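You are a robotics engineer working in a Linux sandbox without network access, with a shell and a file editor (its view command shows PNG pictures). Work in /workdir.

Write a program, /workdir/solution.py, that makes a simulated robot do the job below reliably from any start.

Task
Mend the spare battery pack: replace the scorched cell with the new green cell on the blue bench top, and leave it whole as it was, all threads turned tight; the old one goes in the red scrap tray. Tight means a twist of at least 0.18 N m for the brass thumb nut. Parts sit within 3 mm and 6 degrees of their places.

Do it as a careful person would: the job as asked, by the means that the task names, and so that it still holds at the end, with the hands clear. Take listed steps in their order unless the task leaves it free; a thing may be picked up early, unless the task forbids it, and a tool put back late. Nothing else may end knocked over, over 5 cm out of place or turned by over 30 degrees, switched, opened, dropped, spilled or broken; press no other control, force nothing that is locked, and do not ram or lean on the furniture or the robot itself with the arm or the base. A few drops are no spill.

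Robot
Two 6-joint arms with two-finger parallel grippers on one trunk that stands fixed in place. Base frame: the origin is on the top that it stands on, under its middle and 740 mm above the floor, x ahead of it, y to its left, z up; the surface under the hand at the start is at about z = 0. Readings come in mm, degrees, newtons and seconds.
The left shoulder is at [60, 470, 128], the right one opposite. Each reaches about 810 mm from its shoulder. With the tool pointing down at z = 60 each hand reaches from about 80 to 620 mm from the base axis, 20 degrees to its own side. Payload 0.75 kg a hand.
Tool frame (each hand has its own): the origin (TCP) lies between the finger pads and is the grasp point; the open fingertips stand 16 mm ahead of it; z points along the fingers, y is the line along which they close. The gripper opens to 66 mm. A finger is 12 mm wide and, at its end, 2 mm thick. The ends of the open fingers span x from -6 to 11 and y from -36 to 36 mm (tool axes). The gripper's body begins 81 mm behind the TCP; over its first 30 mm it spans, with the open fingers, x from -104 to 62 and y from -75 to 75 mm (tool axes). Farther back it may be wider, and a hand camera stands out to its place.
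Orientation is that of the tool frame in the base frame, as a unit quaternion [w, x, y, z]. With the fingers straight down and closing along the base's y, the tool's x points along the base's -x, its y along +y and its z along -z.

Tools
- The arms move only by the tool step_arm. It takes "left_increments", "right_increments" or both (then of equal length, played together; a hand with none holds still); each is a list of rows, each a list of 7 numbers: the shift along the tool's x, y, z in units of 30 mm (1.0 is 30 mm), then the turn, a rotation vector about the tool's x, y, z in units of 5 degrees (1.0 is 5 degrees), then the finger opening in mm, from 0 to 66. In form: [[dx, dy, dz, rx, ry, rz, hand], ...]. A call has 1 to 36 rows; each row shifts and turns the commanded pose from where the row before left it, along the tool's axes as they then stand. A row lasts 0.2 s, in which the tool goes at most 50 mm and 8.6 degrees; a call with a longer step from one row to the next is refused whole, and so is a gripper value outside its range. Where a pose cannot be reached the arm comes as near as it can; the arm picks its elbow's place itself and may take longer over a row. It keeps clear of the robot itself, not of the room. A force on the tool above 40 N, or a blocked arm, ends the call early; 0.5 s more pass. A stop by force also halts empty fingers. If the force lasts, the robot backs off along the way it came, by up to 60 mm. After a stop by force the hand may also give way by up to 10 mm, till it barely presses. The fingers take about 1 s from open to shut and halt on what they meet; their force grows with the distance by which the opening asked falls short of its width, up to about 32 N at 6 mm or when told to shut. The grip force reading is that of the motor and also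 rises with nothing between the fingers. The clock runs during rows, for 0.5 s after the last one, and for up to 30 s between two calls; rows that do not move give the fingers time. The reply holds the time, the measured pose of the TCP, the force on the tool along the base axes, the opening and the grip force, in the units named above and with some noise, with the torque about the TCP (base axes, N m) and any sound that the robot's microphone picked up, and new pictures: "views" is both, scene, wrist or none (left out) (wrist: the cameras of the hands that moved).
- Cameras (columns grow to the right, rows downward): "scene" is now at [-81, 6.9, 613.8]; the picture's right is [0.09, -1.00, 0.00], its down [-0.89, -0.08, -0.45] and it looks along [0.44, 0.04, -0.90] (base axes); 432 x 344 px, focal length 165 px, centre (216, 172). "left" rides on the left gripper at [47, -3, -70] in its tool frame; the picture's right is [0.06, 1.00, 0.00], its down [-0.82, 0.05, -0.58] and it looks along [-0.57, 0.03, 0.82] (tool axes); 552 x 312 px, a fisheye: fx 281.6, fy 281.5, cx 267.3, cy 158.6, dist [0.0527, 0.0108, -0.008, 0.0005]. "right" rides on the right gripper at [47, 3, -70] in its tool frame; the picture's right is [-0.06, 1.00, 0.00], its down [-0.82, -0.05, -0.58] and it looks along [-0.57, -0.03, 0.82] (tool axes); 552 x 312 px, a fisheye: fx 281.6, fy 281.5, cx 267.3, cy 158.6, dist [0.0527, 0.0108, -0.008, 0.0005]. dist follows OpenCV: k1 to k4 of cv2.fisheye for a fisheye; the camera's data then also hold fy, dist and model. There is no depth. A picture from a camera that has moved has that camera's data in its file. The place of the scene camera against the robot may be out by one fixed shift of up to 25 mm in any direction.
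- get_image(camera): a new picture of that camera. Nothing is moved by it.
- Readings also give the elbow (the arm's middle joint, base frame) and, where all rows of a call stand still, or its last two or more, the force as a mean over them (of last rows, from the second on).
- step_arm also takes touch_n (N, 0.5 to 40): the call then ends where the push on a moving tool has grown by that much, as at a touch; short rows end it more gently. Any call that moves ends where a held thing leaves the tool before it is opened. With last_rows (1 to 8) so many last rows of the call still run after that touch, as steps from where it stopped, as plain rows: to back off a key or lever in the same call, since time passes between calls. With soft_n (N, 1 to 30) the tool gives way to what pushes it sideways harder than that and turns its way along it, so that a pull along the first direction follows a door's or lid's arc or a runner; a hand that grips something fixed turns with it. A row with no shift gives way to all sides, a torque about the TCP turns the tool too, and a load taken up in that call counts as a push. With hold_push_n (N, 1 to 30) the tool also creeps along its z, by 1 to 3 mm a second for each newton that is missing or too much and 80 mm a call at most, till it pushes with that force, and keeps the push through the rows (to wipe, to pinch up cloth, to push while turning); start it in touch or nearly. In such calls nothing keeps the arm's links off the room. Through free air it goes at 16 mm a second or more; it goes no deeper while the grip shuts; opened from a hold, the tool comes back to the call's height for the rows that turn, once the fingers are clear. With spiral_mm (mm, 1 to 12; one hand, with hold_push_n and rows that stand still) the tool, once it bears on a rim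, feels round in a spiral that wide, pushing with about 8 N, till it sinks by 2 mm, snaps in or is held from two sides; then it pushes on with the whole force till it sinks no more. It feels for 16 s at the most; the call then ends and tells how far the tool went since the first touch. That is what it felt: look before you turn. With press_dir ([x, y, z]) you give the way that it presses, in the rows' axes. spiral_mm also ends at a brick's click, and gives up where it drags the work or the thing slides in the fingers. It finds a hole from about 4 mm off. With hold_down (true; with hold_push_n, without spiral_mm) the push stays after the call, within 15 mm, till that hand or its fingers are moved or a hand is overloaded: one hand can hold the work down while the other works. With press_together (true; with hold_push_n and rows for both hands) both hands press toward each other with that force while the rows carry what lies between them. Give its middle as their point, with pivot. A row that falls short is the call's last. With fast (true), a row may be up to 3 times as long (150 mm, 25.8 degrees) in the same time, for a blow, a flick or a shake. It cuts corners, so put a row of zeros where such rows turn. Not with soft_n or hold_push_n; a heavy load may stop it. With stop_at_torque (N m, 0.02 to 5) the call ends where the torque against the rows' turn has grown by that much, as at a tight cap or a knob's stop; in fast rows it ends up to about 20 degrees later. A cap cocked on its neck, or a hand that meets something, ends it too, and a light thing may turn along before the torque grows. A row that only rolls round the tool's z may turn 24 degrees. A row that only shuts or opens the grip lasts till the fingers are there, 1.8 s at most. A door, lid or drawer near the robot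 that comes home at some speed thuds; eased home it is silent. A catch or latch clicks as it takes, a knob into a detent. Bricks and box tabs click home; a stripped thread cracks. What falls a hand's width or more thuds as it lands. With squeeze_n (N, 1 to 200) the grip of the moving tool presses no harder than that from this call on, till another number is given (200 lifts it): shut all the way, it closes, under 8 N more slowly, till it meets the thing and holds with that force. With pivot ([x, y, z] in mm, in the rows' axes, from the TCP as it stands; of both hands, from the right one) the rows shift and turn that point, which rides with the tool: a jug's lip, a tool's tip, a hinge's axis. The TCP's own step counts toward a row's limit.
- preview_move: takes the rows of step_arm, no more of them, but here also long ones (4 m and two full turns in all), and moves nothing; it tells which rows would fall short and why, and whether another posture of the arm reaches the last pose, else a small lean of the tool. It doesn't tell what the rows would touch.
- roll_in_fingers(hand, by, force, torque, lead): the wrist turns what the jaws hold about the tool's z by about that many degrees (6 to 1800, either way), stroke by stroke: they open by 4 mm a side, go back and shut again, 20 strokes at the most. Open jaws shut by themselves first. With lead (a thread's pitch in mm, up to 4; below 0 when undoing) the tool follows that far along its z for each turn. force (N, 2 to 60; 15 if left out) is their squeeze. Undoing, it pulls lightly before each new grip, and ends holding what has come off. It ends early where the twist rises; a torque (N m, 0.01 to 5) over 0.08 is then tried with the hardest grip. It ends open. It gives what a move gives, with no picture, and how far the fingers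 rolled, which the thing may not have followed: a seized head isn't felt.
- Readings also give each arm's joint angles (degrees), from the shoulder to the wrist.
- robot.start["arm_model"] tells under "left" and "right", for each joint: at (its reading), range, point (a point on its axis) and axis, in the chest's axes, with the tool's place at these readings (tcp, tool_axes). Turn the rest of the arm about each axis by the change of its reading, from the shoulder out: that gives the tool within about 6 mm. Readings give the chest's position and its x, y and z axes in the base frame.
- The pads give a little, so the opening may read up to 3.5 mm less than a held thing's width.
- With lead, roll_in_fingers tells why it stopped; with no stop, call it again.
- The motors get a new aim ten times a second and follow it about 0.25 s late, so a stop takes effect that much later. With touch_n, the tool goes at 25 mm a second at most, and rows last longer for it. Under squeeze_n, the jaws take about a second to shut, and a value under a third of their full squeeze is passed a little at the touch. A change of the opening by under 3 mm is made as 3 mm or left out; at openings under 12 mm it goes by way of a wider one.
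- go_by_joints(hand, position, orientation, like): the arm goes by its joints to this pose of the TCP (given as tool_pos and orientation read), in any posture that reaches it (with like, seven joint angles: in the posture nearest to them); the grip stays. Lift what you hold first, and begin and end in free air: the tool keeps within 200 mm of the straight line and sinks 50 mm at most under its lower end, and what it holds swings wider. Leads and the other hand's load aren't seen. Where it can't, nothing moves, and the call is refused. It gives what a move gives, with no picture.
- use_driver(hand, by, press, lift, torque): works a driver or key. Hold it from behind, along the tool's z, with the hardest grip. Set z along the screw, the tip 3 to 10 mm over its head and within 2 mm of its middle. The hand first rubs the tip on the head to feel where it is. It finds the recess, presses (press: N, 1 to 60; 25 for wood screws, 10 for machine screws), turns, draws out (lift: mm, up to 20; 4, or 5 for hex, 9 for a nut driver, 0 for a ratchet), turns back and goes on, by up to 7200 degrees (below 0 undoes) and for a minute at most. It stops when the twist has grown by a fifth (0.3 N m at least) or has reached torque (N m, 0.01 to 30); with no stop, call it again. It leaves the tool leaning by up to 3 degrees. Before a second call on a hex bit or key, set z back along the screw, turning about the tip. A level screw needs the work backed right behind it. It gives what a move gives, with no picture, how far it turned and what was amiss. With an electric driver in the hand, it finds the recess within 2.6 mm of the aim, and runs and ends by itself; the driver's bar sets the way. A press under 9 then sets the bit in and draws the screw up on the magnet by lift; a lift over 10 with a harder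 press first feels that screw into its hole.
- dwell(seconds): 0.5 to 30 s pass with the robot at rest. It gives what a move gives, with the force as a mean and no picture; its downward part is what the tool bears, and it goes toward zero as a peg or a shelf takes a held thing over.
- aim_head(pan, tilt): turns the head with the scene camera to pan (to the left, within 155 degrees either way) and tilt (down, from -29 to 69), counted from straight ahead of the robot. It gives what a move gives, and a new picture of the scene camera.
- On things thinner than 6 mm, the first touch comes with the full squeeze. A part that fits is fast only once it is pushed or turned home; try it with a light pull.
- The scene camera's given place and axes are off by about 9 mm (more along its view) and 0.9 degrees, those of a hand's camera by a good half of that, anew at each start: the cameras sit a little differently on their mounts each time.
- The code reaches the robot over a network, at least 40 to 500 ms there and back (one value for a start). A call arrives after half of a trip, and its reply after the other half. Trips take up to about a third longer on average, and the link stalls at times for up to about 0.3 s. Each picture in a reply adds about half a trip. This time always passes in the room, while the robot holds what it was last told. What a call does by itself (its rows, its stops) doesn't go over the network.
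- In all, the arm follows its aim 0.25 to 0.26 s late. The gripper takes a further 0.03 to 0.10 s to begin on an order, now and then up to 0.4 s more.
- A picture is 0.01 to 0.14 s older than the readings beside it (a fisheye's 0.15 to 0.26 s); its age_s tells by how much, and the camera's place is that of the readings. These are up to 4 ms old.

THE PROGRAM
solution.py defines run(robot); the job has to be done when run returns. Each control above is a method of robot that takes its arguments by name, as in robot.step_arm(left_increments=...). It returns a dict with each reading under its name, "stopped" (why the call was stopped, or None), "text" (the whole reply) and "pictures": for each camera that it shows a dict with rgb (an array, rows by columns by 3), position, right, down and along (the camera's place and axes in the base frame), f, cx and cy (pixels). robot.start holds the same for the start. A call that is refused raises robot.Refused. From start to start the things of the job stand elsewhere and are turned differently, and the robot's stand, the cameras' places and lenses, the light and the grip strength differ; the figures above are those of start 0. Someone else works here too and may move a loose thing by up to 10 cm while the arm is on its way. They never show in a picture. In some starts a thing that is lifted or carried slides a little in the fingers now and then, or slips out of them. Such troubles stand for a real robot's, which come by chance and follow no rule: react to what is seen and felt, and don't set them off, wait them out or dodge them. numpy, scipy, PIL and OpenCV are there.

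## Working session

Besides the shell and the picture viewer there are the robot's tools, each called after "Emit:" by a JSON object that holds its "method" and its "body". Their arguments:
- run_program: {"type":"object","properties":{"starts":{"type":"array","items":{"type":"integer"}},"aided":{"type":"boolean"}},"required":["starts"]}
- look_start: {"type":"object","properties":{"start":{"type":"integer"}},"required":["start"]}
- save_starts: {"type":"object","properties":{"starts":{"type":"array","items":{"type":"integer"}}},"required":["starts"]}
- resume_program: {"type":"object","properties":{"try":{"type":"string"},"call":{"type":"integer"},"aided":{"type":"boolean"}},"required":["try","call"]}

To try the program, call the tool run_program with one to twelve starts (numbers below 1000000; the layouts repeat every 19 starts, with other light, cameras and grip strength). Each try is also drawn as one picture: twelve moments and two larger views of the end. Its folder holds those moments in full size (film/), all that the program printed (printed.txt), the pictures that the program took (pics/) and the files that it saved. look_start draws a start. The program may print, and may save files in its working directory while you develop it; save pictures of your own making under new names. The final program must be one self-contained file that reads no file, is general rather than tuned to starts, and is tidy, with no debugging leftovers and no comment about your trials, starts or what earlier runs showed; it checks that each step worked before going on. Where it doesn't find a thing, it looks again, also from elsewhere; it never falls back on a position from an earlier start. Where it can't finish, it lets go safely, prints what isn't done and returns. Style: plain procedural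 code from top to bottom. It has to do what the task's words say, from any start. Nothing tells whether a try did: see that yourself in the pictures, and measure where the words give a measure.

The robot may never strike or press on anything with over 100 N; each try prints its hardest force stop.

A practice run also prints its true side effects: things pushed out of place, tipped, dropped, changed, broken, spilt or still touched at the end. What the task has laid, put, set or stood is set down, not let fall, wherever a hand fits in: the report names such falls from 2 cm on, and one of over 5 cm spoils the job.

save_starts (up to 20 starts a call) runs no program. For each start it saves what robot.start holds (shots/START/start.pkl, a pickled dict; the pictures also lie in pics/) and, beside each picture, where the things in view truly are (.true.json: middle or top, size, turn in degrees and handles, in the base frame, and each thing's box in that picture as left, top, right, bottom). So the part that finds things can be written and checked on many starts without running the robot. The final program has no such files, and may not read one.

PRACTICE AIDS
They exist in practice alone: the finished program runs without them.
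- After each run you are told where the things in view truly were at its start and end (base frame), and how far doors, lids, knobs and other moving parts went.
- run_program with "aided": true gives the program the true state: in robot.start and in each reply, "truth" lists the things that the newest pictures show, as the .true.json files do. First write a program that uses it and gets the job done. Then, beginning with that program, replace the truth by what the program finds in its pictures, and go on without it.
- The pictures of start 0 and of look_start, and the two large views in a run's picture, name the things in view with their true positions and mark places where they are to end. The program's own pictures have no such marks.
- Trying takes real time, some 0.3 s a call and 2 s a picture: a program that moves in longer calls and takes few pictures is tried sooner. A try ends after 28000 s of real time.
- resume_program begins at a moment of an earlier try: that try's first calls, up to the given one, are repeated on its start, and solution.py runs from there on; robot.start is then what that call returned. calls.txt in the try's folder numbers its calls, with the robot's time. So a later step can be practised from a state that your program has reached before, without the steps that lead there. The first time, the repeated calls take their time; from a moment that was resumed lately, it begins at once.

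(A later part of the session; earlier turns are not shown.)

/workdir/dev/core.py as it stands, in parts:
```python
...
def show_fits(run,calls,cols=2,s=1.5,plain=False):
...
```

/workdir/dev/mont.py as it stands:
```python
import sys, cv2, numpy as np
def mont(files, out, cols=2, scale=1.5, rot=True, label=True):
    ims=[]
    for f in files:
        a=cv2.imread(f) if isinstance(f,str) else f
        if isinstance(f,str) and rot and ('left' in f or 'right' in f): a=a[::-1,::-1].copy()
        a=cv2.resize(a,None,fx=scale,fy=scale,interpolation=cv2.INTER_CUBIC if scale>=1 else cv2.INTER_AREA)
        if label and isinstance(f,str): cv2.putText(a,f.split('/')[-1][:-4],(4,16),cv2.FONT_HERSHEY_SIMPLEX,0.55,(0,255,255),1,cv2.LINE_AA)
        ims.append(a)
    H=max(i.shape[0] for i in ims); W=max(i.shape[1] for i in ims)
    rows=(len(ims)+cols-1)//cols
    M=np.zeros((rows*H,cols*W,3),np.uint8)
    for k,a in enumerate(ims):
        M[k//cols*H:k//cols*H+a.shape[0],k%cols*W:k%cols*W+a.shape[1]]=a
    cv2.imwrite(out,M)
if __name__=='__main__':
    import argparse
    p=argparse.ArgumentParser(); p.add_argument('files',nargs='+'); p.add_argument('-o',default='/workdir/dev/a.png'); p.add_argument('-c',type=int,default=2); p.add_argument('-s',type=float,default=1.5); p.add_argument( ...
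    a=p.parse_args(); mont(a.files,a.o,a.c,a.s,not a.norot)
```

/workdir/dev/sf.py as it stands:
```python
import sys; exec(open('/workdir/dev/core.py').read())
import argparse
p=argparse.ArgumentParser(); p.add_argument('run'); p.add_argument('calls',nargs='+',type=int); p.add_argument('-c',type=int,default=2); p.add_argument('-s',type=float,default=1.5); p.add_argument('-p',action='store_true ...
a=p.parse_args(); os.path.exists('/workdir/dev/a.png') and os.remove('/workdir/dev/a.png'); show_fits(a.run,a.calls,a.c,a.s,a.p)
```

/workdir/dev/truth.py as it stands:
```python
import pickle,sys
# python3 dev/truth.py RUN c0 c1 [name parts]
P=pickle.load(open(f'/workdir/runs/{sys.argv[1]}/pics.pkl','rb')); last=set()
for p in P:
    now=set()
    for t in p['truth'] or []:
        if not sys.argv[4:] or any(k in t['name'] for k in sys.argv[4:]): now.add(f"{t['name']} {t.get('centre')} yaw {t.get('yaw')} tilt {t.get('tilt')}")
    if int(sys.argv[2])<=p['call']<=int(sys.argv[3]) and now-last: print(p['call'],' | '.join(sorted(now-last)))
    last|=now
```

View /workdir/dev/a.png

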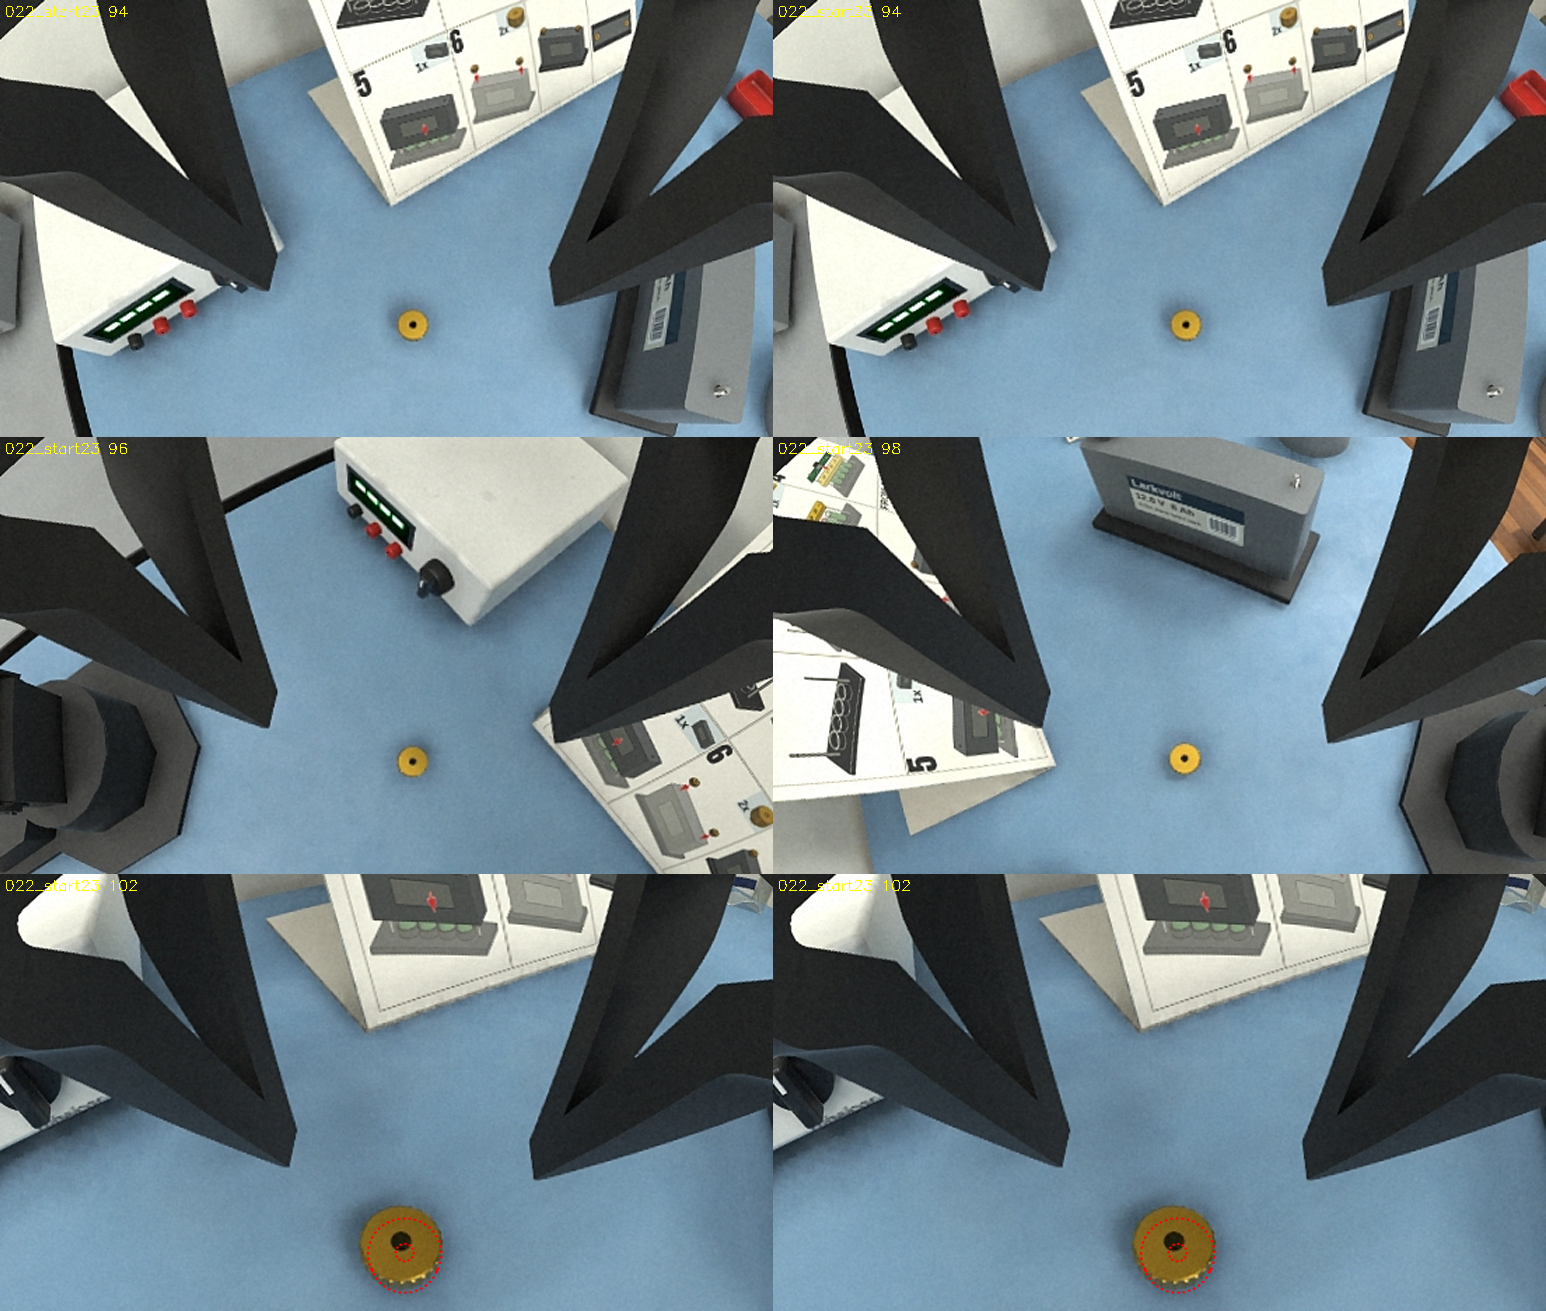

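```bash
cd /workdir && python3 dev/an.py 022 37 35 25 w=200 | cut -c1-220 | grep -v File | head -120
```

```text
----- 25
7  [259] r NO old cell 0.60/0.31/44
7  [265] r NO old cell 0.60/0.32/44
7  [270] r NO old cell 0.57/0.31/42
7  [273] r old cell [199.6 15.6 167.2] 90.6 d [ 1.21 9.68 -1.86 1.03 0.37 -0.37] 0.77/0.83/67 0.72/0.54/59 0.72/0.54/59
7  [275] r old cell [199.4 5.4 168. ] 90.5 d [-0.56 -9.48 1.15 1.16 -0.11 0.08] 0.70/0.32/56
7  [280] r NO old cell 0.58/0.29/43
7  [280] ! AGAIN the right hand does not get hold of the old cell
7  [286] STOP left stopped (left hand): the held thing left the tool; the commanded pose is now the measured one [1.9, 0.5, 2.2]
7  [286] ! AGAIN the old cell slipped out of the left hand
7  [331] r settle glide [ 2.27 2.72 6.71 0.84 -0.71 0.18] F [-1.4, -4.2, 24.6]
9  [404] l hold spacer w 43.4 [ 0.09 0.01 5. 0.06 0.12 -0.16] 0.91/0.94/320 0.91/0.94/319 0.91/0.94/319
12  [534] STOP left stopped in row 3 (left hand): the torque grew by the amount asked; the commanded pose is now the measured one [0.7, -1.9, 0.3]
13  [607] STOP left stopped in row 3 (left hand): the torque grew by the amount asked; the commanded pose is now the measured one [0.4, -0.3, 0.8]
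----- 35
0  [7] l NO pack
1  [42] l pack [203.6 99.4 0.1] -80.8 d [ 4.85 -4.19 0. -0.07 -0.02 -0.91] 0.83/0.98/139 0.82/0.98/135 0.83/0.98/135
1  [86] l settle 3 [-0.04 -0.03 0.79 -0.2 -0.03 -0.18] F [-1.1, 2.7, -1.0]
7  [258] r old cell [199.6 32.6 169.8] 90.4 d [-3.5 26.78 -2.73 0.16 0.25 -0.24] 0.59/0.64/40 0.50/0.62/26 0.39/0.55/17
7  [269] r old cell [198.3 24. 171.9] 90.5 d [-3.87 17.67 -1.53 0.13 0.21 -0.21] 0.60/0.60/41 0.60/0.49/41 0.54/0.63/31
7  [280] r old cell [199.2 14.3 173.6] 90.6 d [-3.53 7.86 -2.2 -0.37 -0.32 0.32] 0.77/0.32/69 0.62/0.58/42 0.47/0.68/23
7  [299] r settle glide [ 1.59 1.81 5.15 0.86 -0.48 0.22] F [-2.0, -3.7, 23.4]
8  [328] l new cell [203.3 0.1 175.4] 89.7 d [ 3.88 -6.46 -1.92 -0.69 0.68 -0.68] 0.75/0.62/91 0.64/0.66/64
11  [440] l settle 4 [-0.21 -0.27 -0.17 0.17 0.01 -0.1 ] F [-0.2, -0.8, -6.2]
12  [476] l NO pack 0.50/0.92/30t 0.49/0.91/30 0.49/0.92/30
12  [481] l pack [198.1 99.1 0. ] -83.7 d [-4.53 -0.32 0.03 0.01 0.01 -3.3 ] 0.59/0.92/43 0.58/0.92/43 0.45/0.92/30
12  [503] STOP left stopped in row 12 (left hand): the torque grew by the amount asked; the commanded pose is now the measured one [0.7, -1.7, 0.1]
12  [507] l pack [202.8 100.1 -0. ] -80.4 d [ 4.69 1. -0.04 -0.07 0.09 3.33] 0.70/0.88/217 0.70/0.88/221 0.70/0.88/219
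13  [556] l NO nut 0.00/1.00/0 0.00/1.00/0 0.00/1.00/0
13  [559] l nut [-60.2 348.9 -1.4] -119.8 d [-20.04 68.18 -0.39 0.02 -0.01 0. ] 0.71/1.00/33 0.00/1.00/0 0.00/1.00/0
13  [565] TEXT left hand out of reach, approached as far as the arm can: row 4 (row 4: the arm would meet the robot's body; short by 13.0 mm and 0.0 degrees)
13  [566] TEXT left hand out of reach, approached as far as the arm can: row 2 (row 2: the arm would meet the robot's body; short by 10.0 mm and 0.0 degrees)
13  [566] ! AGAIN the left arm is held up on its way
13  [570] REFUSED hop
13  [571] REFUSED hop
13  [572] REFUSED hop
13  [573] REFUSED hop
13  [574] REFUSED hop
13  [575] REFUSED hop
13  [576] REFUSED hop
13  [577] REFUSED hop
13  [578] l settle 7 [ 1.3 1.19 8.31 0.18 -0.15 0.16] F [-0.8, -1.0, -0.7]
13  [579] REFUSED hop
13  [580] TEXT left hand out of reach, approached as far as the arm can: row 2 (row 2: the arm would meet the robot's body; short by 5.0 mm and 0.0 degrees)
13  [580] l settle glide [ 1.24 1.05 28.3 0.43 -0.37 0.11] F [0.0, -0.8, 1.5]
13  [584] TEXT left hand out of reach, approached as far as the arm can: row 4 (row 4: the arm would meet the robot's body; short by 6.0 mm and 0.0 degrees)
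13  [584] REFUSED hop
13  [585] REFUSED hop
13  [586] REFUSED hop
13  [587] REFUSED hop
13  [588] REFUSED hop
13  [589] REFUSED hop
13  [590] REFUSED hop
13  [591] REFUSED hop
13  [592] l settle 7 [-0.46 -1.03 5.53 -0.23 0.31 -0.24] F [0.8, 0.5, 1.7]
13  [593] REFUSED hop
13  [594] l settle glide [-1.21 -1.94 19.46 -0.11 0.03 -0.28] F [0.3, -0.5, 2.4]
13  [598] REFUSED hop
13  [599] REFUSED hop
13  [600] REFUSED hop
13  [601] REFUSED hop
13  [602] REFUSED hop
13  [603] REFUSED hop
13  [604] l settle 6 [-0.25 -1.13 4.66 -0.33 0.37 -0.52] F [0.3, -0.6, 1.2]
13  [605] REFUSED hop
13  [606] TEXT left hand out of reach, approached as far as the arm can: row 2 (row 2: the arm would meet the robot's body; short by 4.0 mm and 0.0 degrees)
13  [606] l settle glide [-0.26 -0.88 24.93 -0.03 -0.04 -0.52] F [0.0, -0.6, 0.6]
13  [613] REFUSED hop
13  [627] l settle 3 [ 0.37 0.08 -0.55 -0.04 0.29 0.16] F [1.8, -5.4, -0.5]
13  [653] STOP left stopped in row 14 (left hand): the torque grew by the amount asked; the commanded pose is now the measured one [-0.1, 2.1, -3.6]
13  [674] STOP left stopped in row 3 (left hand): the torque grew by the amount asked; the commanded pose is now the measured one [-0.6, 1.7, -0.9]
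13  [686] l NO pack 0.45/0.92/70t 0.47/0.93/76 0.45/0.93/71
13  [691] l NO pack 0.47/0.93/75t 0.46/0.94/74 0.46/0.94/74
13  [697] l NO pack 0.46/0.94/73t 0.45/0.94/72 0.45/0.94/72
13  [703] l NO pack 0.50/0.93/82t 0.50/0.93/83 0.49/0.93/82
13  [708] l NO pack 0.49/0.93/82t 0.49/0.93/83 0.48/0.93/82
13  [714] l NO pack 0.46/0.93/75t 0.46/0.93/75 0.47/0.93/75
13  [715] ! AGAIN the hand does not get round the nut
13  [719] l NO pack 0.49/0.95/176t 0.50/0.95/188 0.49/0.95/185
13  [728] STOP left stopped in row 2 (left hand): the torque grew by the amount asked; the commanded pose is now the measured one [1.2, -2.2, -1.2]
13  [739] l NO pack 0.48/0.92/108t 0.49/0.92/109 0.48/0.92/108
13  [745] l NO pack 0.45/0.93/71t 0.46/0.94/73 0.45/0.94/72
13  [750] l NO pack 0.47/0.92/74t 0.46/0.93/72 0.46/0.93/72
13  [755] l NO pack 0.43/0.93/66t 0.42/0.93/66 0.42/0.93/64
13  [760] l NO pack 0.46/0.93/77t 0.45/0.93/75 0.45/0.93/74
13  [765] l NO pack 0.48/0.92/78t 0.48/0.92/78 0.48/0.92/78
13  [766] ! AGAIN the hand does not get round the nut
13  [774] STOP left stopped in row 2 (left hand): the torque grew by the amount asked; the commanded pose is now the measured one [0.1, 2.4, -2.6]
13  [786] l NO pack 0.46/0.93/73t 0.45/0.93/72 0.44/0.93/69
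13  [792] l NO pack 0.48/0.95/76t 0.48/0.95/77 0.48/0.95/76
13  [797] l NO pack 0.47/0.92/79t 0.46/0.92/77 0.46/0.92/76
13  [802] l NO pack 0.48/0.93/78t 0.46/0.92/74 0.45/0.92/73
13  [807] l NO pack 0.47/0.93/78t 0.47/0.93/78 0.46/0.93/77
13  [812] l NO pack 0.45/0.93/70t 0.45/0.93/71 0.44/0.93/70
13  [813] STOPPED the hand does not get round the nut ~~~~~~~^^^^^^^^^^^^^^^^^^^
----- 37
0  [7] l NO pack
1  [42] l pack [160.8 132.1 0. ] 59.2 d [ 5.14 -0.99 -0.02 0.06 -0.12 -1.37] 0.84/0.94/123 0.84/0.94/122 0.84/0.94/118
2  [166] STOP left stopped in row 1 (left hand): the held thing left the tool; the commanded pose is now the measured one [0.2, -0.6, -2.8]
2  [166] ! AGAIN the nut slipped out of the left hand
2  [180] l NO nut 0.50/1.00/15 0.50/1.00/15 0.18/0.91/1
2  [185] l NO nut 0.49/1.00/15 0.49/1.00/15 0.00/0.97/0
2  [190] l NO nut 0.52/1.00/17 0.52/1.00/17 0.00/1.00/0
2  [199] l hold nut w 24.9 [ 1.42 -0.18 -3.35 0.01 -1.41 -0.01] 0.87/1.00/45 0.87/1.00/44 0.86/1.00/44
3  [228] l hold hood w 54.6 [ 0.3 -0.17 2.8 0.1 0.13 -0.05] 0.97/0.82/218 0.97/0.82/217 0.97/0.82/217
4  [245] l settle 3 [ 0.49 -0.73 0.36 0.01 -0.02 -0.05] F [1.0, -5.1, -0.1]
4  [257] l settle glide [ 0.84 0.77 3.27 -0.07 0.07 0.08] F [-3.8, -1.3, 18.7]
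7  [332] r settle glide [ 0.95 1.75 6.72 0.55 -0.4 -0.07] F [-3.3, -3.3, 21.9]
8  [368] l hold new cell w 31.0 [-2.83 0.24 0.15 -1.18 -1.36 -0.05] 0.87/0.78/141 0.87/0.78/146 0.87/0.78/146
8  [383] l settle 3 [ 0.32 -0.47 0.35 -0.11 0.02 0.09] F [0.2, -1.4, 1.4]
9  [406] l hold spacer w 43.6 [ 0.07 -0.05 5.07 0.27 0.22 0.04] 0.93/0.93/342 0.93/0.93/342 0.93/0.93/342
12  [551] STOP left stopped in row 6 (left hand): the torque grew by the amount asked; the commanded pose is now the measured one [-0.5, 0.7, -0.5]
13  [605] l pack [146.8 141.4 0.2] 50.7 d [-11.47 8.08 0.03 0.02 0.01 -8.73] 0.56/0.90/68 0.52/0.98/54t 0.53/0.89/62
13  [632] STOP left stopped in row 3 (left hand): the torque grew by the amount asked; the commanded pose is now the measured one [0.3, -0.3, 0.1]
13  [636] l pack [158.1 133.5 0.1] 59.7 d [10.9 -7.64 -0.07 -0.06 -0. 8.61] 0.54/0.74/142 0.53/0.74/139 0.53/0.74/132
13  [638] l NO pack 0.47/0.91/51t 0.47/0.91/55 0.47/0.91/54
13  [638] ! AGAIN a nut does not show on its stud
13  [652] l NO nut 0.39/1.00/11 0.39/1.00/11 0.00/0.97/0
13  [657] l NO nut 0.37/1.00/10 0.37/1.00/10 0.00/0.81/0
13  [663] l NO nut 0.47/1.00/15 0.47/1.00/15 0.00/1.00/0
```

```bash
cd /workdir && awk '/^== 11/,/^== 12/' runs/022_start28/log.txt | sed 's/  */ /g; s/ e \[.*//' | cut -c1-170 | head -70; python3 dev/truth.py 022_start28 440 683 base hood | cut -c1-200
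```

```text
== 11 put back the hood call 451 t 898.0 cpu 185
 [454] l hood [237.6 101.2 0.2] -89.6 d [-1.25 0.9 0.12 0.12 0.17 0.25] 0.96/0.98/126 0.96/0.98/126 0.96/0.98/126
 [456] l settle 1 [ 0.61 -0.61 0.07 0.18 0.03 -0.33] F [-3.0, 3.5, -0.4]
 [457] l hood [237.6 100.9 0.3] -89.7 d [ 0.11 -0.38 0.1 -0.08 0.14 -0.07] 0.92/1.00/122 0.92/1.00/123 0.92/1.00/121
 [459] l settle glide [-0.46 0.35 -0.19 -0.16 -0.11 -0.05] F [-0.3, -0.2, 2.4]
 [459] l settle 0 [-0.46 0.35 -0.19 -0.16 -0.11 -0.05] F [-0.3, -0.2, 2.4]
 [461] l hold hood w 54.5 [ 0.37 -0.26 -0. -0.07 0.01 0.1 ] 0.90/0.98/176
 [463] l hold hood w 54.5 [-0.02 -0.14 0.06 0.05 -0.07 -0.06] 0.93/0.89/187
 [467] l hold hood w 54.5 [-0.29 0.61 0.22 -0.38 0.1 0.01] 0.89/0.90/173
 [467] l pack [111.2 153.3 0. ] -82.5 d [-3.65 1.55 0.01 0.01 0.01 1.96] 0.81/0.79/85 0.69/0.74/73t 0.74/0.76/81
 [469] l hold hood w 54.5 [ 0.28 -0.29 -0.1 0.19 -0.15 0.06] 0.89/0.41/181
 [471] l settle 2 [-0.74 0.18 0.23 0.28 0.19 -0.18] F [-0.9, 2.9, -5.8]
 [474] l settle glide [ 1.12 -4.27 49.8 -2.26 -0.75 -1.01] F [0.1, -2.5, 16.9]
 [474] blocked 0
 [476] l hold hood w 54.5 [ 7.75 0.31 -2.15 -0.16 5.26 0.22] 0.93/0.11/194 0.93/0.11/193 0.93/0.11/193
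 [478] l settle 2 [-0.35 -0.6 -0.6 0.05 0.07 -0.16] F [0.2, -1.3, -5.5]
 [481] l settle glide [ 1.39 -5. 49.37 -2.1 -0.85 -0.89] F [0.2, -3.4, 16.0]
 [481] blocked 1
 [483] l hold hood w 54.5 [ 8.06 0.21 -3.08 -0.06 5.45 0.31] 0.88/0.08/181 0.87/0.08/180 0.87/0.08/179
 [485] l settle 2 [-0.01 -0.03 -0.87 0.04 0.19 0.08] F [-0.1, -1.5, -4.6]
 [488] l settle glide [ 2.05 -4.31 48.73 -2.01 -0.85 -1.08] F [-0.1, -3.5, 13.7]
 [488] blocked 2
 [490] l hold hood w 54.5 [ 8.31 -0.04 -4.1 0.1 5.79 0.22] 0.68/0.28/130 0.62/0.21/102 0.44/0.16/38
 [492] l settle 2 [-0.08 -0.52 -1.15 0.31 0.05 0. ] F [1.0, -1.3, -5.2]
 [495] l settle glide [ 1.87 -4.05 48.8 -1.84 -1.03 -1.16] F [-0.2, -2.6, 12.8]
 [495] blocked 3
 [497] l hold hood w 54.5 [ 7.29 0.12 -4.65 -0.05 5.29 0.1 ] 0.59/0.41/104 0.58/0.41/104 0.58/0.41/104
 [501] l hold hood w 54.5 [-0.16 0.22 0.19 -0.17 0.11 -0.01] 0.78/0.96/153
 [501] l NO pack 0.00/0.00/0t
 [504] l hold hood w 54.5 [-0.12 -0.27 0.04 0.22 -0.08 -0.09] 0.83/0.53/166
 [504] l NO pack 0.00/0.00/0t
 [506] l hold hood w 54.5 [ 0.07 0.09 0.18 -0.09 0.19 -0.02] 0.74/0.86/140 0.81/0.86/145 0.75/0.86/143
 [506] l NO pack 0.00/0.00/0t
 [508] l hold hood w 54.5 [-0.07 -0.24 0.02 0.2 -0.08 -0.02] 0.84/0.44/168
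 [508] l NO pack 0.00/0.00/0t
 [508] ! AGAIN the pack does not show beside the hood
 [508] spot hood [240. 160.] -90.00000000000001 61.156394393098445 8
 [511] l hold hood w 54.5 [-0.16 0.19 0.04 -0.16 -0.06 0.03] 0.58/0.79/94 0.58/0.79/94 0.58/0.79/93
 [515] l settle glide [-0.73 0.61 0.95 -0.04 0.22 0.42] F [0.3, 1.8, 5.4]
 [518] l hood [238.6 159. -0.1] -89.5 d [-0.3 -1.59 -0.03 0.19 0.05 0.04] 0.90/1.00/100 0.91/1.00/102 0.90/1.00/100
 [520] l pack [114.2 152.5 -0. ] -84.4 d [ 3.03 -0.81 -0.05 -0.04 -0.03 -1.99] 0.67/0.59/369t 0.72/0.58/409 0.72/0.58/404
 [522] l pack [114.2 153.1 0. ] -84.5 d [-0.02 0.54 0.01 -0.02 0. -0.01] 0.68/0.45/396t 0.69/0.45/403 0.69/0.45/402
 [524] l hood [238.7 159.8 0.1] -89.4 d [ 0.38 0.64 0.45 0.23 -0. 0.19] 0.96/1.00/125 0.96/1.00/125 0.96/1.00/125
 [525] l settle 0 [-0.44 -0.11 -0.02 -0.07 -0.01 -0.06] F [-0.4, 0.1, 2.7]
 [526] l hood [238.6 159.1 -0. ] -89.4 d [-0.18 -0.72 -0.22 -0.21 0.28 -0.08] 0.89/0.99/116 0.90/0.99/117 0.89/0.99/117
 [528] l settle glide [ 0.08 0.66 -0.05 0.12 0.13 0.23] F [-0.4, 0.1, 2.3]
 [528] l settle 0 [ 0.08 0.66 -0.05 0.12 0.13 0.23] F [-0.4, 0.1, 2.3]
 [530] l hold hood w 54.5 [ 0.17 -0.26 -0.18 0.1 -0.09 0.07] 0.95/0.98/196
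 [532] l hold hood w 54.5 [ 0.08 -0.13 -0.02 0.07 0.03 -0.03] 0.83/0.86/157
 [536] l hold hood w 54.5 [-0.35 0.84 0.23 -0.51 0.12 0.04] 0.88/0.87/169
 [536] l pack [114.2 153.1 0. ] -84.4 d [ 0.03 -0.02 0. -0. -0. 0.02] 0.71/0.83/72t 0.70/0.83/72 0.70/0.83/72
 [538] l hold hood w 54.5 [ 0.23 -0.48 -0.09 0.31 -0.16 0.01] 0.90/0.28/184
 [540] l settle 2 [ 0.52 0.55 -0.17 0.34 0.2 0.12] F [-0.3, 2.4, -4.3]
 [545] l settle glide [-0.95 0.77 -1.55 0.1 0.13 -0.11] F [-0.6, -0.6, 0.3]
 [546] l hold hood w 54.5 [-0.15 -0.45 0.09 0.31 0.02 -0.11] 0.92/0.97/185
 [550] l settle 4 [ 0.01 -0.49 0.17 -0.01 0.04 -0.14] F [-0.6, 0.2, -5.1]
 [551] l settle glide [ 0.12 -0.95 0.39 -0.26 -0.03 -0.12] F [-0.5, -2.3, -0.3]
 [552] l hold hood w 54.5 [-0.08 -0.34 0.02 0.22 0.02 -0.06] 0.83/0.95/161
 [552] lag [ 0.11 -1.36 -1.28 -0.2 -1.39 -0.52]
 [553] l settle glide [ 0.55 -0.51 1.37 -0.33 -0.17 0.12] F [-0.3, -1.3, 4.1]
 [554] l hold hood w 54.5 [ 0.98 -0.02 -0.19 0.02 0.64 0.05] 0.86/0.96/171
 [554] lag [ 0.57 -0.12 0.85 0.83 -0.09 -0.11]
 [557] l pack [115.1 154.4 0. ] -84.8 d [ 0.84 1.31 0.01 -0.01 -0.01 -0.34] 0.84/0.86/102 0.84/0.86/101 0.83/0.86/100
 [557] l hood [115. 153.7 13.8] -84.5 d [-0.11 -0.65 -0.19 0.23 0.11 0.24] 0.90/0.93/108
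 [557] sits hood [-0.54 -0.66 0.18 0.25 -0.59 -0.66]
== 12 screw on a nut call 557 t 1065.1 cpu 214
463 battery pack hood [235.0, 101.0, 78.0] yaw -89.0 tilt 1
467 battery pack hood [120.0, 230.0, 198.0] yaw -19.0 tilt 1
469 battery pack hood [108.0, 152.0, 191.0] yaw -82.0 tilt 0
476 battery pack hood [110.0, 148.0, 192.0] yaw -83.0 tilt 3
483 battery pack hood [110.0, 148.0, 192.0] yaw -83.0 tilt 4
490 battery pack hood [111.0, 147.0, 193.0] yaw -83.0 tilt 4
497 battery pack hood [111.0, 147.0, 192.0] yaw -83.0 tilt 4
501 battery pack hood [118.0, 231.0, 193.0] yaw -17.0 tilt 0
504 battery pack hood [73.0, 221.0, 206.0] yaw -147.0 tilt 1
506 battery pack hood [118.0, 230.0, 214.0] yaw -17.0 tilt 0
508 battery pack hood [73.0, 221.0, 226.0] yaw -147.0 tilt 0
511 battery pack hood [235.0, 161.0, 78.0] yaw -89.0 tilt 1
518 battery pack hood [237.0, 159.0, 51.0] yaw -89.0 tilt 0
530 battery pack hood [236.0, 159.0, 51.0] yaw -89.0 tilt 0
532 battery pack hood [237.0, 159.0, 79.0] yaw -89.0 tilt 0
536 battery pack hood [119.0, 231.0, 198.0] yaw -19.0 tilt 1
538 battery pack hood [110.0, 151.0, 193.0] yaw -84.0 tilt 0
546 battery pack hood [110.0, 152.0, 84.0] yaw -84.0 tilt 0
552 battery pack hood [112.0, 150.0, 72.0] yaw -84.0 tilt 1
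554 battery pack hood [112.0, 151.0, 65.0] yaw -84.0 tilt 1
557 battery pack hood [113.0, 150.0, 65.0] yaw -84.0 tilt 0
608 battery pack hood [113.0, 151.0, 65.0] yaw -84.0 tilt 0
647 battery pack base [111.0, 150.0, 63.0] yaw -84.0 tilt 0 | battery pack hood [112.0, 151.0, 65.0] yaw -84.0 tilt 0
666 battery pack base [110.0, 159.0, 74.0] yaw -83.0 tilt 6 | battery pack hood [111.0, 160.0, 76.0] yaw -83.0 tilt 6
669 battery pack base [112.0, 146.0, 84.0] yaw -83.0 tilt 11 | battery pack hood [113.0, 147.0, 86.0] yaw -83.0 tilt 11
671 battery pack base [112.0, 149.0, 87.0] yaw -83.0 tilt 13 | battery pack hood [113.0, 150.0, 89.0] yaw -83.0 tilt 13
673 battery pack base [111.0, 153.0, 92.0] yaw -83.0 tilt 16 | battery pack hood [113.0, 152.0, 93.0] yaw -83.0 tilt 16
675 battery pack base [111.0, 158.0, 97.0] yaw -83.0 tilt 19 | battery pack hood [112.0, 156.0, 98.0] yaw -83.0 tilt 19
679 battery pack base [-82.0, 198.0, 63.0] yaw -77.0 tilt 0 | battery pack hood [-80.0, 197.0, 65.0] yaw -77.0 tilt 0
```

```bash
cd /workdir && awk '/^== 12/,/^== 13/' runs/022_start28/log.txt | sed 's/  */ /g; s/ e \[.*//; s/np.float64//g; s/array//g' | cut -c1-250 | grep -v settle | head -70; python3 dev/sf.py 022_start28 467 536 -c 2 -s 1.5
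```

```text
== 12 screw on a nut call 557 t 1065.1 cpu 214
 [561] l nut [-180. 349.7 -1.8] -30.0 d [-1.39 -0.17 -1.4 0.1 0.01 -0. ] 0.79/1.00/41 0.79/1.00/41 0.00/1.00/0
 [563] l nut [-178.2 350.6 -3.1] -29.9 d [ 0.45 0.08 0.42 -0.14 0.14 0.03] 0.72/1.00/35 0.72/1.00/35 0.91/1.00/12
 [567] l hold nut w 25.0 [ 0.89 0.48 -1.85 0.03 0.2 0.02] 0.86/1.00/49 0.85/1.00/48 0.85/1.00/48
 [569] l hold nut w 25.0 [-0.05 0. 0.04 0.03 -0.06 0. ] 0.93/1.00/58
 [573] l hold nut w 25.0 [ 0.04 -0.1 0.11 0.08 0.11 -0. ] 0.84/1.00/47
 [573] l pack [115.2 155.3 0.1] -85.0 d [ 0.16 0.97 0.04 -0.01 0.01 -0.22] 0.67/0.99/69t 0.56/0.98/44 0.38/0.99/38
 [575] l hold nut w 25.0 [ 0.03 0.08 -0.08 0.03 0.09 0. ] 0.76/1.00/39
 [580] l hold nut w 25.0 [ 0.24 -0.01 -0.66 0.21 -0.34 0. ] 0.75/1.00/36
 [580] lag [-0.13 0.51 3.68]
 [580] blocked 0
 [582] l hold nut w 25.0 [-0.05 -0.07 -0.02 0.17 -0.19 -0. ] 0.71/1.00/33 0.71/1.00/33 0.71/1.00/33
 [586] l hold nut w 25.0 [-0.06 -0.13 -0.06 0.25 -0.25 -0. ] 0.67/1.00/29 0.69/1.00/30 0.69/1.00/30
 [586] lag [ 0.35 -1.39 3.54]
 [586] blocked 1
 [588] l hold nut w 25.0 [-0.03 0.05 -0.03 0.09 -0.21 0. ] 0.71/1.00/33 0.72/1.00/33 0.72/1.00/33
 [591] l hold nut w 25.0 [ 0.19 0.07 -0.27 0.08 -0.02 0. ] 0.71/1.00/32 0.71/1.00/33 0.71/1.00/33
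 [591] lag [-0.06 0.61 3.95]
 [591] blocked 2
 [593] l hold nut w 25.0 [ 0.01 0.07 -0.12 0.11 -0.12 0. ] 0.68/1.00/30 0.69/1.00/31 0.69/1.00/31
 [596] l hold nut w 25.0 [ 0.43 -0.08 -0.88 0.16 -0.26 -0. ] 0.61/1.00/24 0.61/1.00/24 0.61/1.00/23
 [596] lag [-0.09 0.3 3.73]
 [596] blocked 3
 [598] l hold nut w 25.0 [-0. -0.06 -0.09 0.08 -0.13 -0. ] 0.55/1.00/19 0.56/1.00/20 0.56/1.00/20
 [600] l hold nut w 25.0 [-0.15 -0.16 0.2 -0.05 -0.02 -0.01] 0.67/1.00/29 0.66/1.00/28 0.66/1.00/28
 [600] l pack [115.1 155.4 0.1] -85.0 d [-0.11 0.08 0. -0. 0. 0.04] 0.68/0.99/67t 0.64/0.98/65 0.56/0.98/41
 [602] l hold nut w 25.0 [-0.14 0.15 0.14 0.14 -0.11 0.01] 0.59/1.00/22 0.59/1.00/22 0.59/1.00/22
 [608] l hold nut w 25.0 [-0.42 0.04 -0.34 0.29 -0.52 0. ] 0.63/1.00/24 0.65/1.00/25 0.65/1.00/25
 [608] lag [-0.97 -3.33 1.15]
 [611] l NO pack 0.50/0.94/128 0.50/0.94/137 0.50/0.94/130
 [613] l pack [114.1 151.5 0.1] -84.7 d [-1.06 -3.89 0.01 0.05 0.06 0.25] 0.50/0.89/66 0.51/0.89/67 0.50/0.89/65
 [613] l nut [106. 243.5 120.6] -84.7 d [ 0.33 0.3 -1.42 0.02 -0.12 0.01] 0.78/1.00/39
 [613] sits nut [ 0.34 0.2 -1.73]
 [616] l pack [114.2 151.4 0.1] -84.7 d [ 0.12 -0.16 -0.01 0. 0. -0.03] 0.52/0.94/40t 0.53/0.94/42 0.53/0.94/41
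 [618] l pack [114.2 151.1 0.1] -84.7 d [-0.05 -0.26 -0. -0.01 0. 0.01] 0.52/0.96/38t 0.53/0.95/39 0.52/0.95/38
 [643] STOP left stopped in row 2 (left hand): the torque grew by the amount asked; the commanded pose is now the measured one [-1.5, 1.7, 2.8]
 [647] l NO pack 0.39/0.91/73 0.40/0.91/75 0.39/0.91/73
 [647] ! AGAIN a nut does not show on its stud
 [654] below [(240, ([106., 246., 109.]), (1.0)), (280, ([106., 246., 111.]), (1.0)), (250, ([107., 246., 110.]), (1.0)), (280, ([107., 246., 111.]), (0.99)), (165, ([107., 245., 107.]), (1.0)), (241, ([106., 245., 112.]), (1.0))]
 [657] l nut [106.2 244.4 112.4] -84.6 d [-0.52 -1.55 1.2 -0.07 0.02 -0.07] 0.56/1.00/20 0.56/1.00/20 0.72/1.00/6
 [660] l nut [106.2 244.4 114.5] -84.5 d [-0.12 0.24 1.97 -0.11 0.08 0.07] 0.55/1.00/19 0.55/1.00/19 0.14/0.70/0
 [664] l hold nut w 24.2 [ 0.3 -0.04 -1.94 -0.13 -1.07 0.03] 0.70/0.96/31 0.70/0.96/31 0.70/0.96/31
 [666] l hold nut w 24.5 [-0.3 0.01 1.52 0.65 -0.18 -0.15] 0.82/0.90/46 0.81/0.90/45 0.81/0.91/45
 [669] l hold nut w 24.2 NO 0.41/1.00/11 0.41/1.00/11 0.41/1.00/11
 [669] l NO pack 0.36/0.50/28 0.36/0.51/27 0.32/0.45/23
 [671] l hold nut w 24.2 NO 0.36/1.00/9 0.35/1.00/8 0.35/1.00/8
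 [671] l NO pack 0.36/0.51/28 0.32/0.41/27 0.21/0.37/14
 [673] l hold nut w 24.2 NO 0.37/1.00/9 0.37/1.00/9 0.37/1.00/9
 [673] l NO pack 0.27/0.50/17 0.27/0.49/17 0.29/0.32/12
 [675] l hold nut w 24.2 NO 0.32/1.00/6 0.31/1.00/5 0.30/1.00/5
 [675] l NO pack 0.24/0.37/11 0.23/0.37/10 0.29/0.19/11
 [675] ! AGAIN the pack does not show beside the nut
 [675] spot nut [-100. 280.] -135.0 53.93267836427615 39
 [677] STOP left stopped in row 5 (left hand): the force on the tool passed its limit at 67 N (the readings are from after the [0.7, -0.2, 0.5]
 [677] ! AGAIN the left arm is held up on its way
 [677] spot nut [-100. 280.] -135.0 53.93267836427615 39
 [678] STOP left stopped in row 3 (left hand): the force on the tool passed its limit at 54 N (the readings are from after the [5.7, 2.4, -1.4]
 [678] STOPPED the left arm is held up on its way Traceback (most recent call last):
 File "solution.py", line 1680, in run
 persist(job, step, things)
 ~~~~~~~^^^^^^^^^^^^^^^^^^^
 File "solution.py", line 1652, in persist
 take_stock(job)
 ~~~~~~~~~~^^^^^
 File "solution.py", line 1579, in take_stock
 park(job, use(job, arm))
 ~~~~^^^^^^^^^^^^^^^^^^^^
 File "solution.py", line 1169, in park
 if set_down(arm, place):
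 ~~~~~~~~^^^^^^^^^^^^
```

View /workdir/dev/a.png

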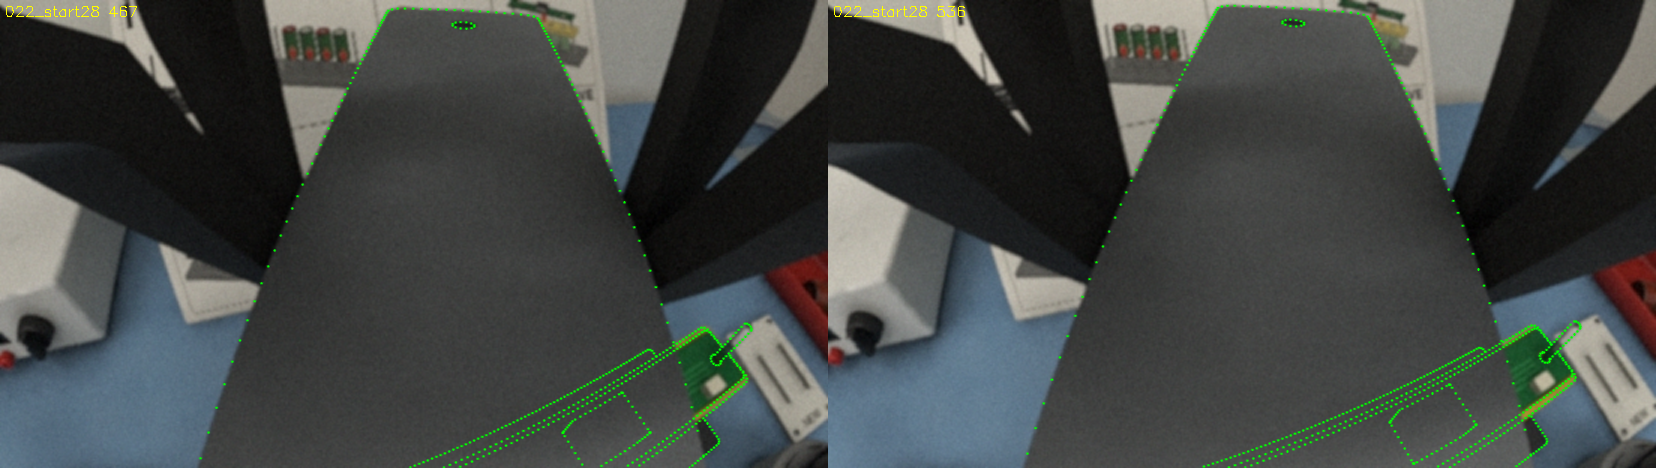

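```bash
cd /workdir && python3 dev/sf.py 022_start28 573 611 613 647 -c 2 -s 1.4; cp dev/a.png dev/b.png; python3 - <<'EOF'
exec(open('/workdir/dev/core.py').read())
show_fits('022_start35',[686,719],2,1.4); a=cv2.imread('/workdir/dev/a.png')
show_fits('022_start37',[605,638],2,1.4); b=cv2.imread('/workdir/dev/a.png')
cv2.imwrite('/workdir/dev/a.png',np.vstack([a,b]))
EOF
```

```text
(no output)
```

View /workdir/dev/b.png

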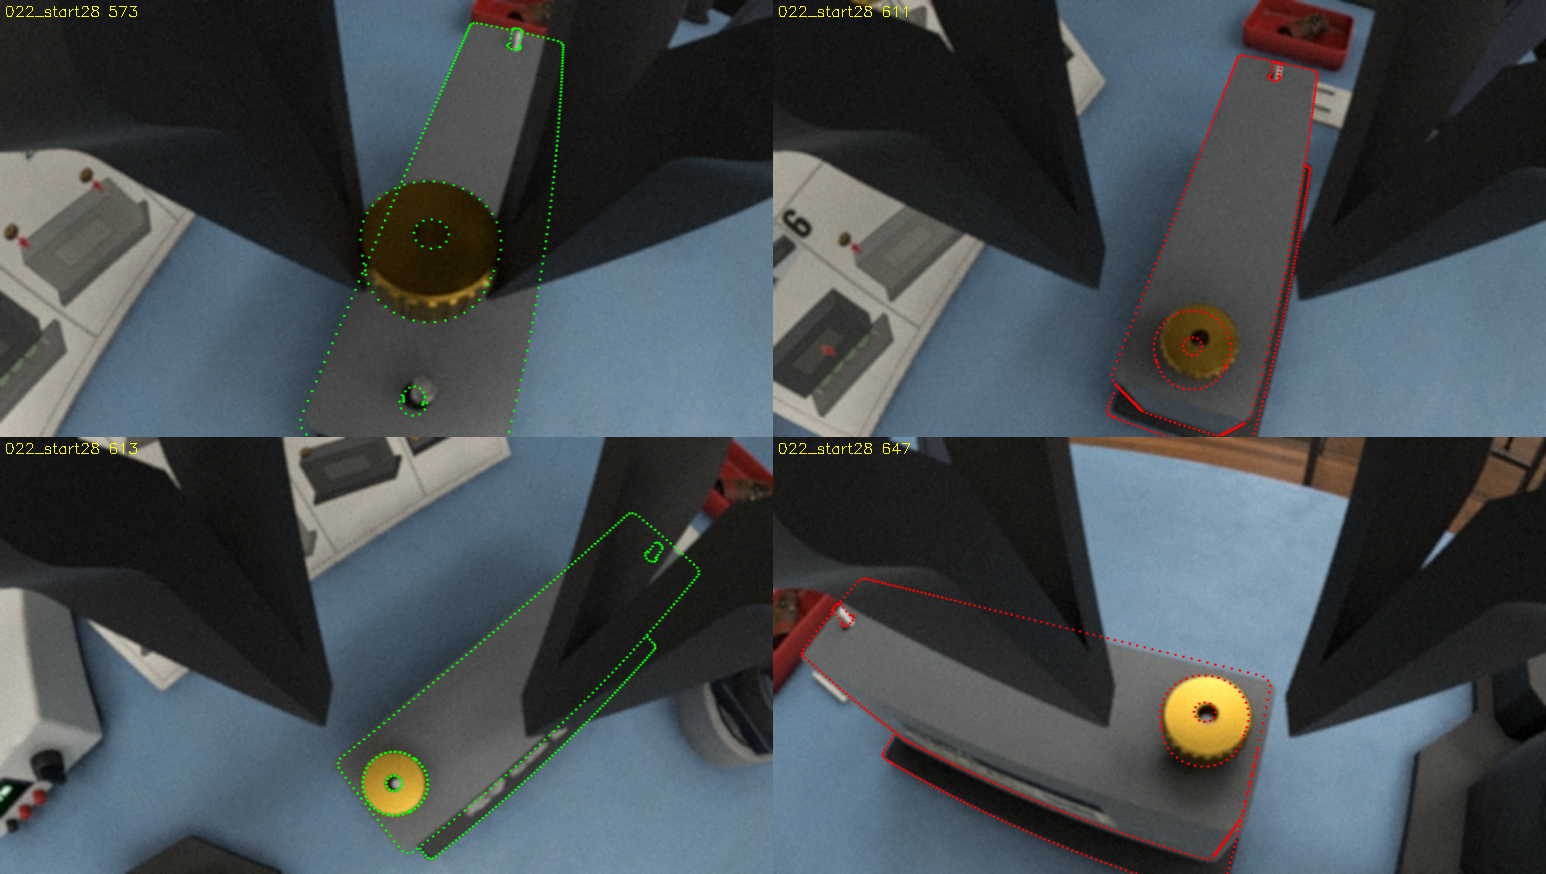

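View /workdir/dev/a.png

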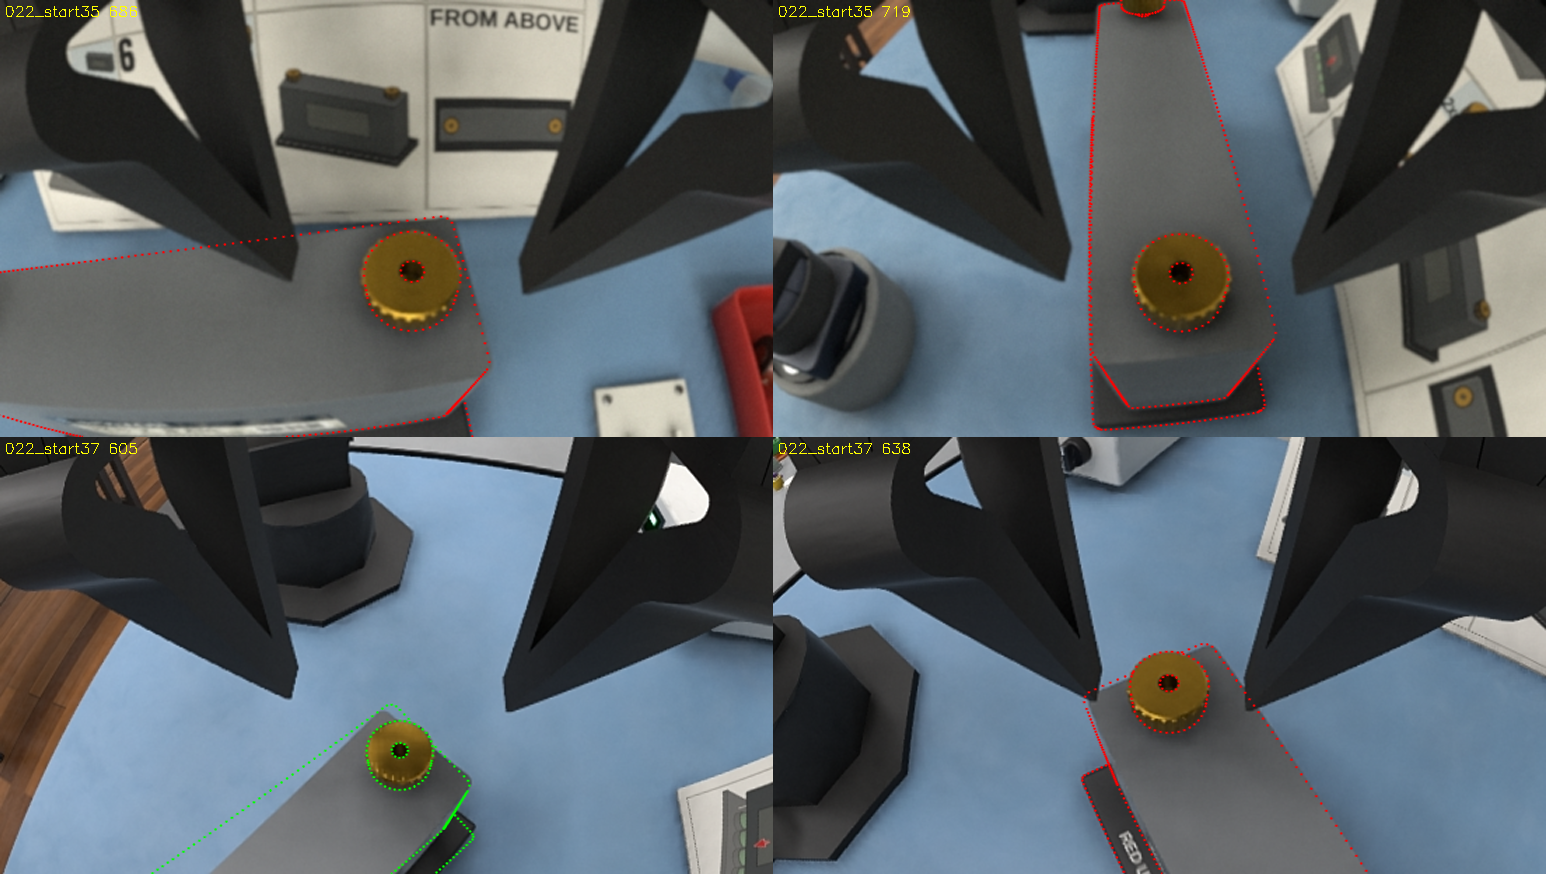

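```bash
cd /workdir && sed 's/  */ /g' runs/022_start33/log.txt | cut -c1-220 | head -24; python3 dev/sf.py 022_start33 3 5 7 9 11 13 -c 2 -s 1.3
```

```text
== 0 look round call 0 t 0.0 cpu 1
 [7] l pack [268.4 175.6 -0. ] -25.0 d 0.96/0.82/290 0.95/0.83/283 0.45/0.71/59 e [-0.36 -0.11 -0. 2.01 0.61 0.63]
 [9] l pack [264.4 177. 0. ] -26.4 d [-4.07 1.44 0. -0. 0. -1.42] 0.91/0.94/458t 0.91/0.94/460 0.90/0.94/456 e [-0.68 -0.14 0.14 2.05 0.49 -1.2 ]
 [11] l pack [264. 177.6 0. ] -25.6 d [-0.41 0.56 0.01 -0.04 -0.01 0.78] 0.87/0.96/350t 0.87/0.96/356 0.87/0.96/351 e [-0.77 -0.37 0.33 2.36 0.65 -0.67]
 [13] l pack [262.9 179.1 0. ] -25.1 d [-1.08 1.51 0. 0.01 0.03 0.47] 0.93/0.96/432t 0.93/0.96/433 0.92/0.96/432 e [-0.68 -0.47 0.51 2.29 0.93 -0.17]
 [15] l pack [262.8 179.1 -0. ] -25.1 d [-0.12 -0. -0.01 -0.01 0.01 -0.01] 0.94/0.85/423t 0.94/0.85/422 0.94/0.85/422 e [-0.75 -0.53 0.44 2.4 0.94 -0.1 ]
 [17] l pack [262.8 178.9 -0. ] -25.1 d [ 0.06 -0.19 -0.01 -0.01 -0. 0.04] 0.87/0.96/399t 0.88/0.96/403 0.88/0.96/401 e [-0.65 -0.42 0.42 2.4 0.96 -0.07]
 [19] l pack [262.8 178.9 -0. ] -25.1 d [-0.03 -0.02 0.01 0.01 0.01 -0.05] 0.89/0.93/269t 0.90/0.93/271 0.89/0.93/269 e [-0.63 -0.39 0.38 2.4 0.95 -0.02]
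 [28] r NO pack 0.56/0.08/146 0.55/0.08/146 0.51/0.10/121
 [30] r NO pack 0.51/0.09/83 0.51/0.09/84 0.51/0.09/83
 [32] r NO pack 0.61/0.15/187 0.61/0.15/187 0.61/0.14/187
 [34] r NO pack 0.62/0.08/209 0.62/0.08/209 0.62/0.08/209
 [36] r NO pack 0.57/-0.16/114 0.57/-0.16/114 0.57/-0.16/113
 [38] r NO pack 0.56/-0.06/170 0.56/-0.06/169 0.56/-0.06/169
 [40] r NO pack 0.57/0.07/169 0.57/0.07/168 0.41/0.00/88
 [40] r NO pack 0.57/0.07/169 0.57/0.07/168 0.41/0.00/88
 [42] r NO pack 0.58/0.23/181 0.58/0.23/181 0.58/0.23/181
 [42] r NO pack 0.58/0.23/181 0.58/0.23/181 0.58/0.23/181
 [44] r NO pack 0.41/0.32/7 0.41/0.32/7 0.41/0.31/7
 [44] r NO pack 0.41/0.32/7 0.41/0.32/7 0.41/0.31/7
 [46] r NO pack 0.64/-0.15/234 0.65/-0.15/235 0.65/-0.15/235
 [46] r NO pack 0.64/-0.15/234 0.65/-0.15/235 0.65/-0.15/235
 [48] r pack [261.9 178.2 -0. ] -26.3 d [-0.87 -0.71 -0. 0. 0. -1.12] 0.60/0.47/35 0.61/0.47/36 0.61/0.47/36 e [-0.05 -0.02 -0.09 -1.19 -0.86 0.49]
 [50] r NO pack 0.58/0.04/143 0.58/0.04/143 0.58/0.04/143
```

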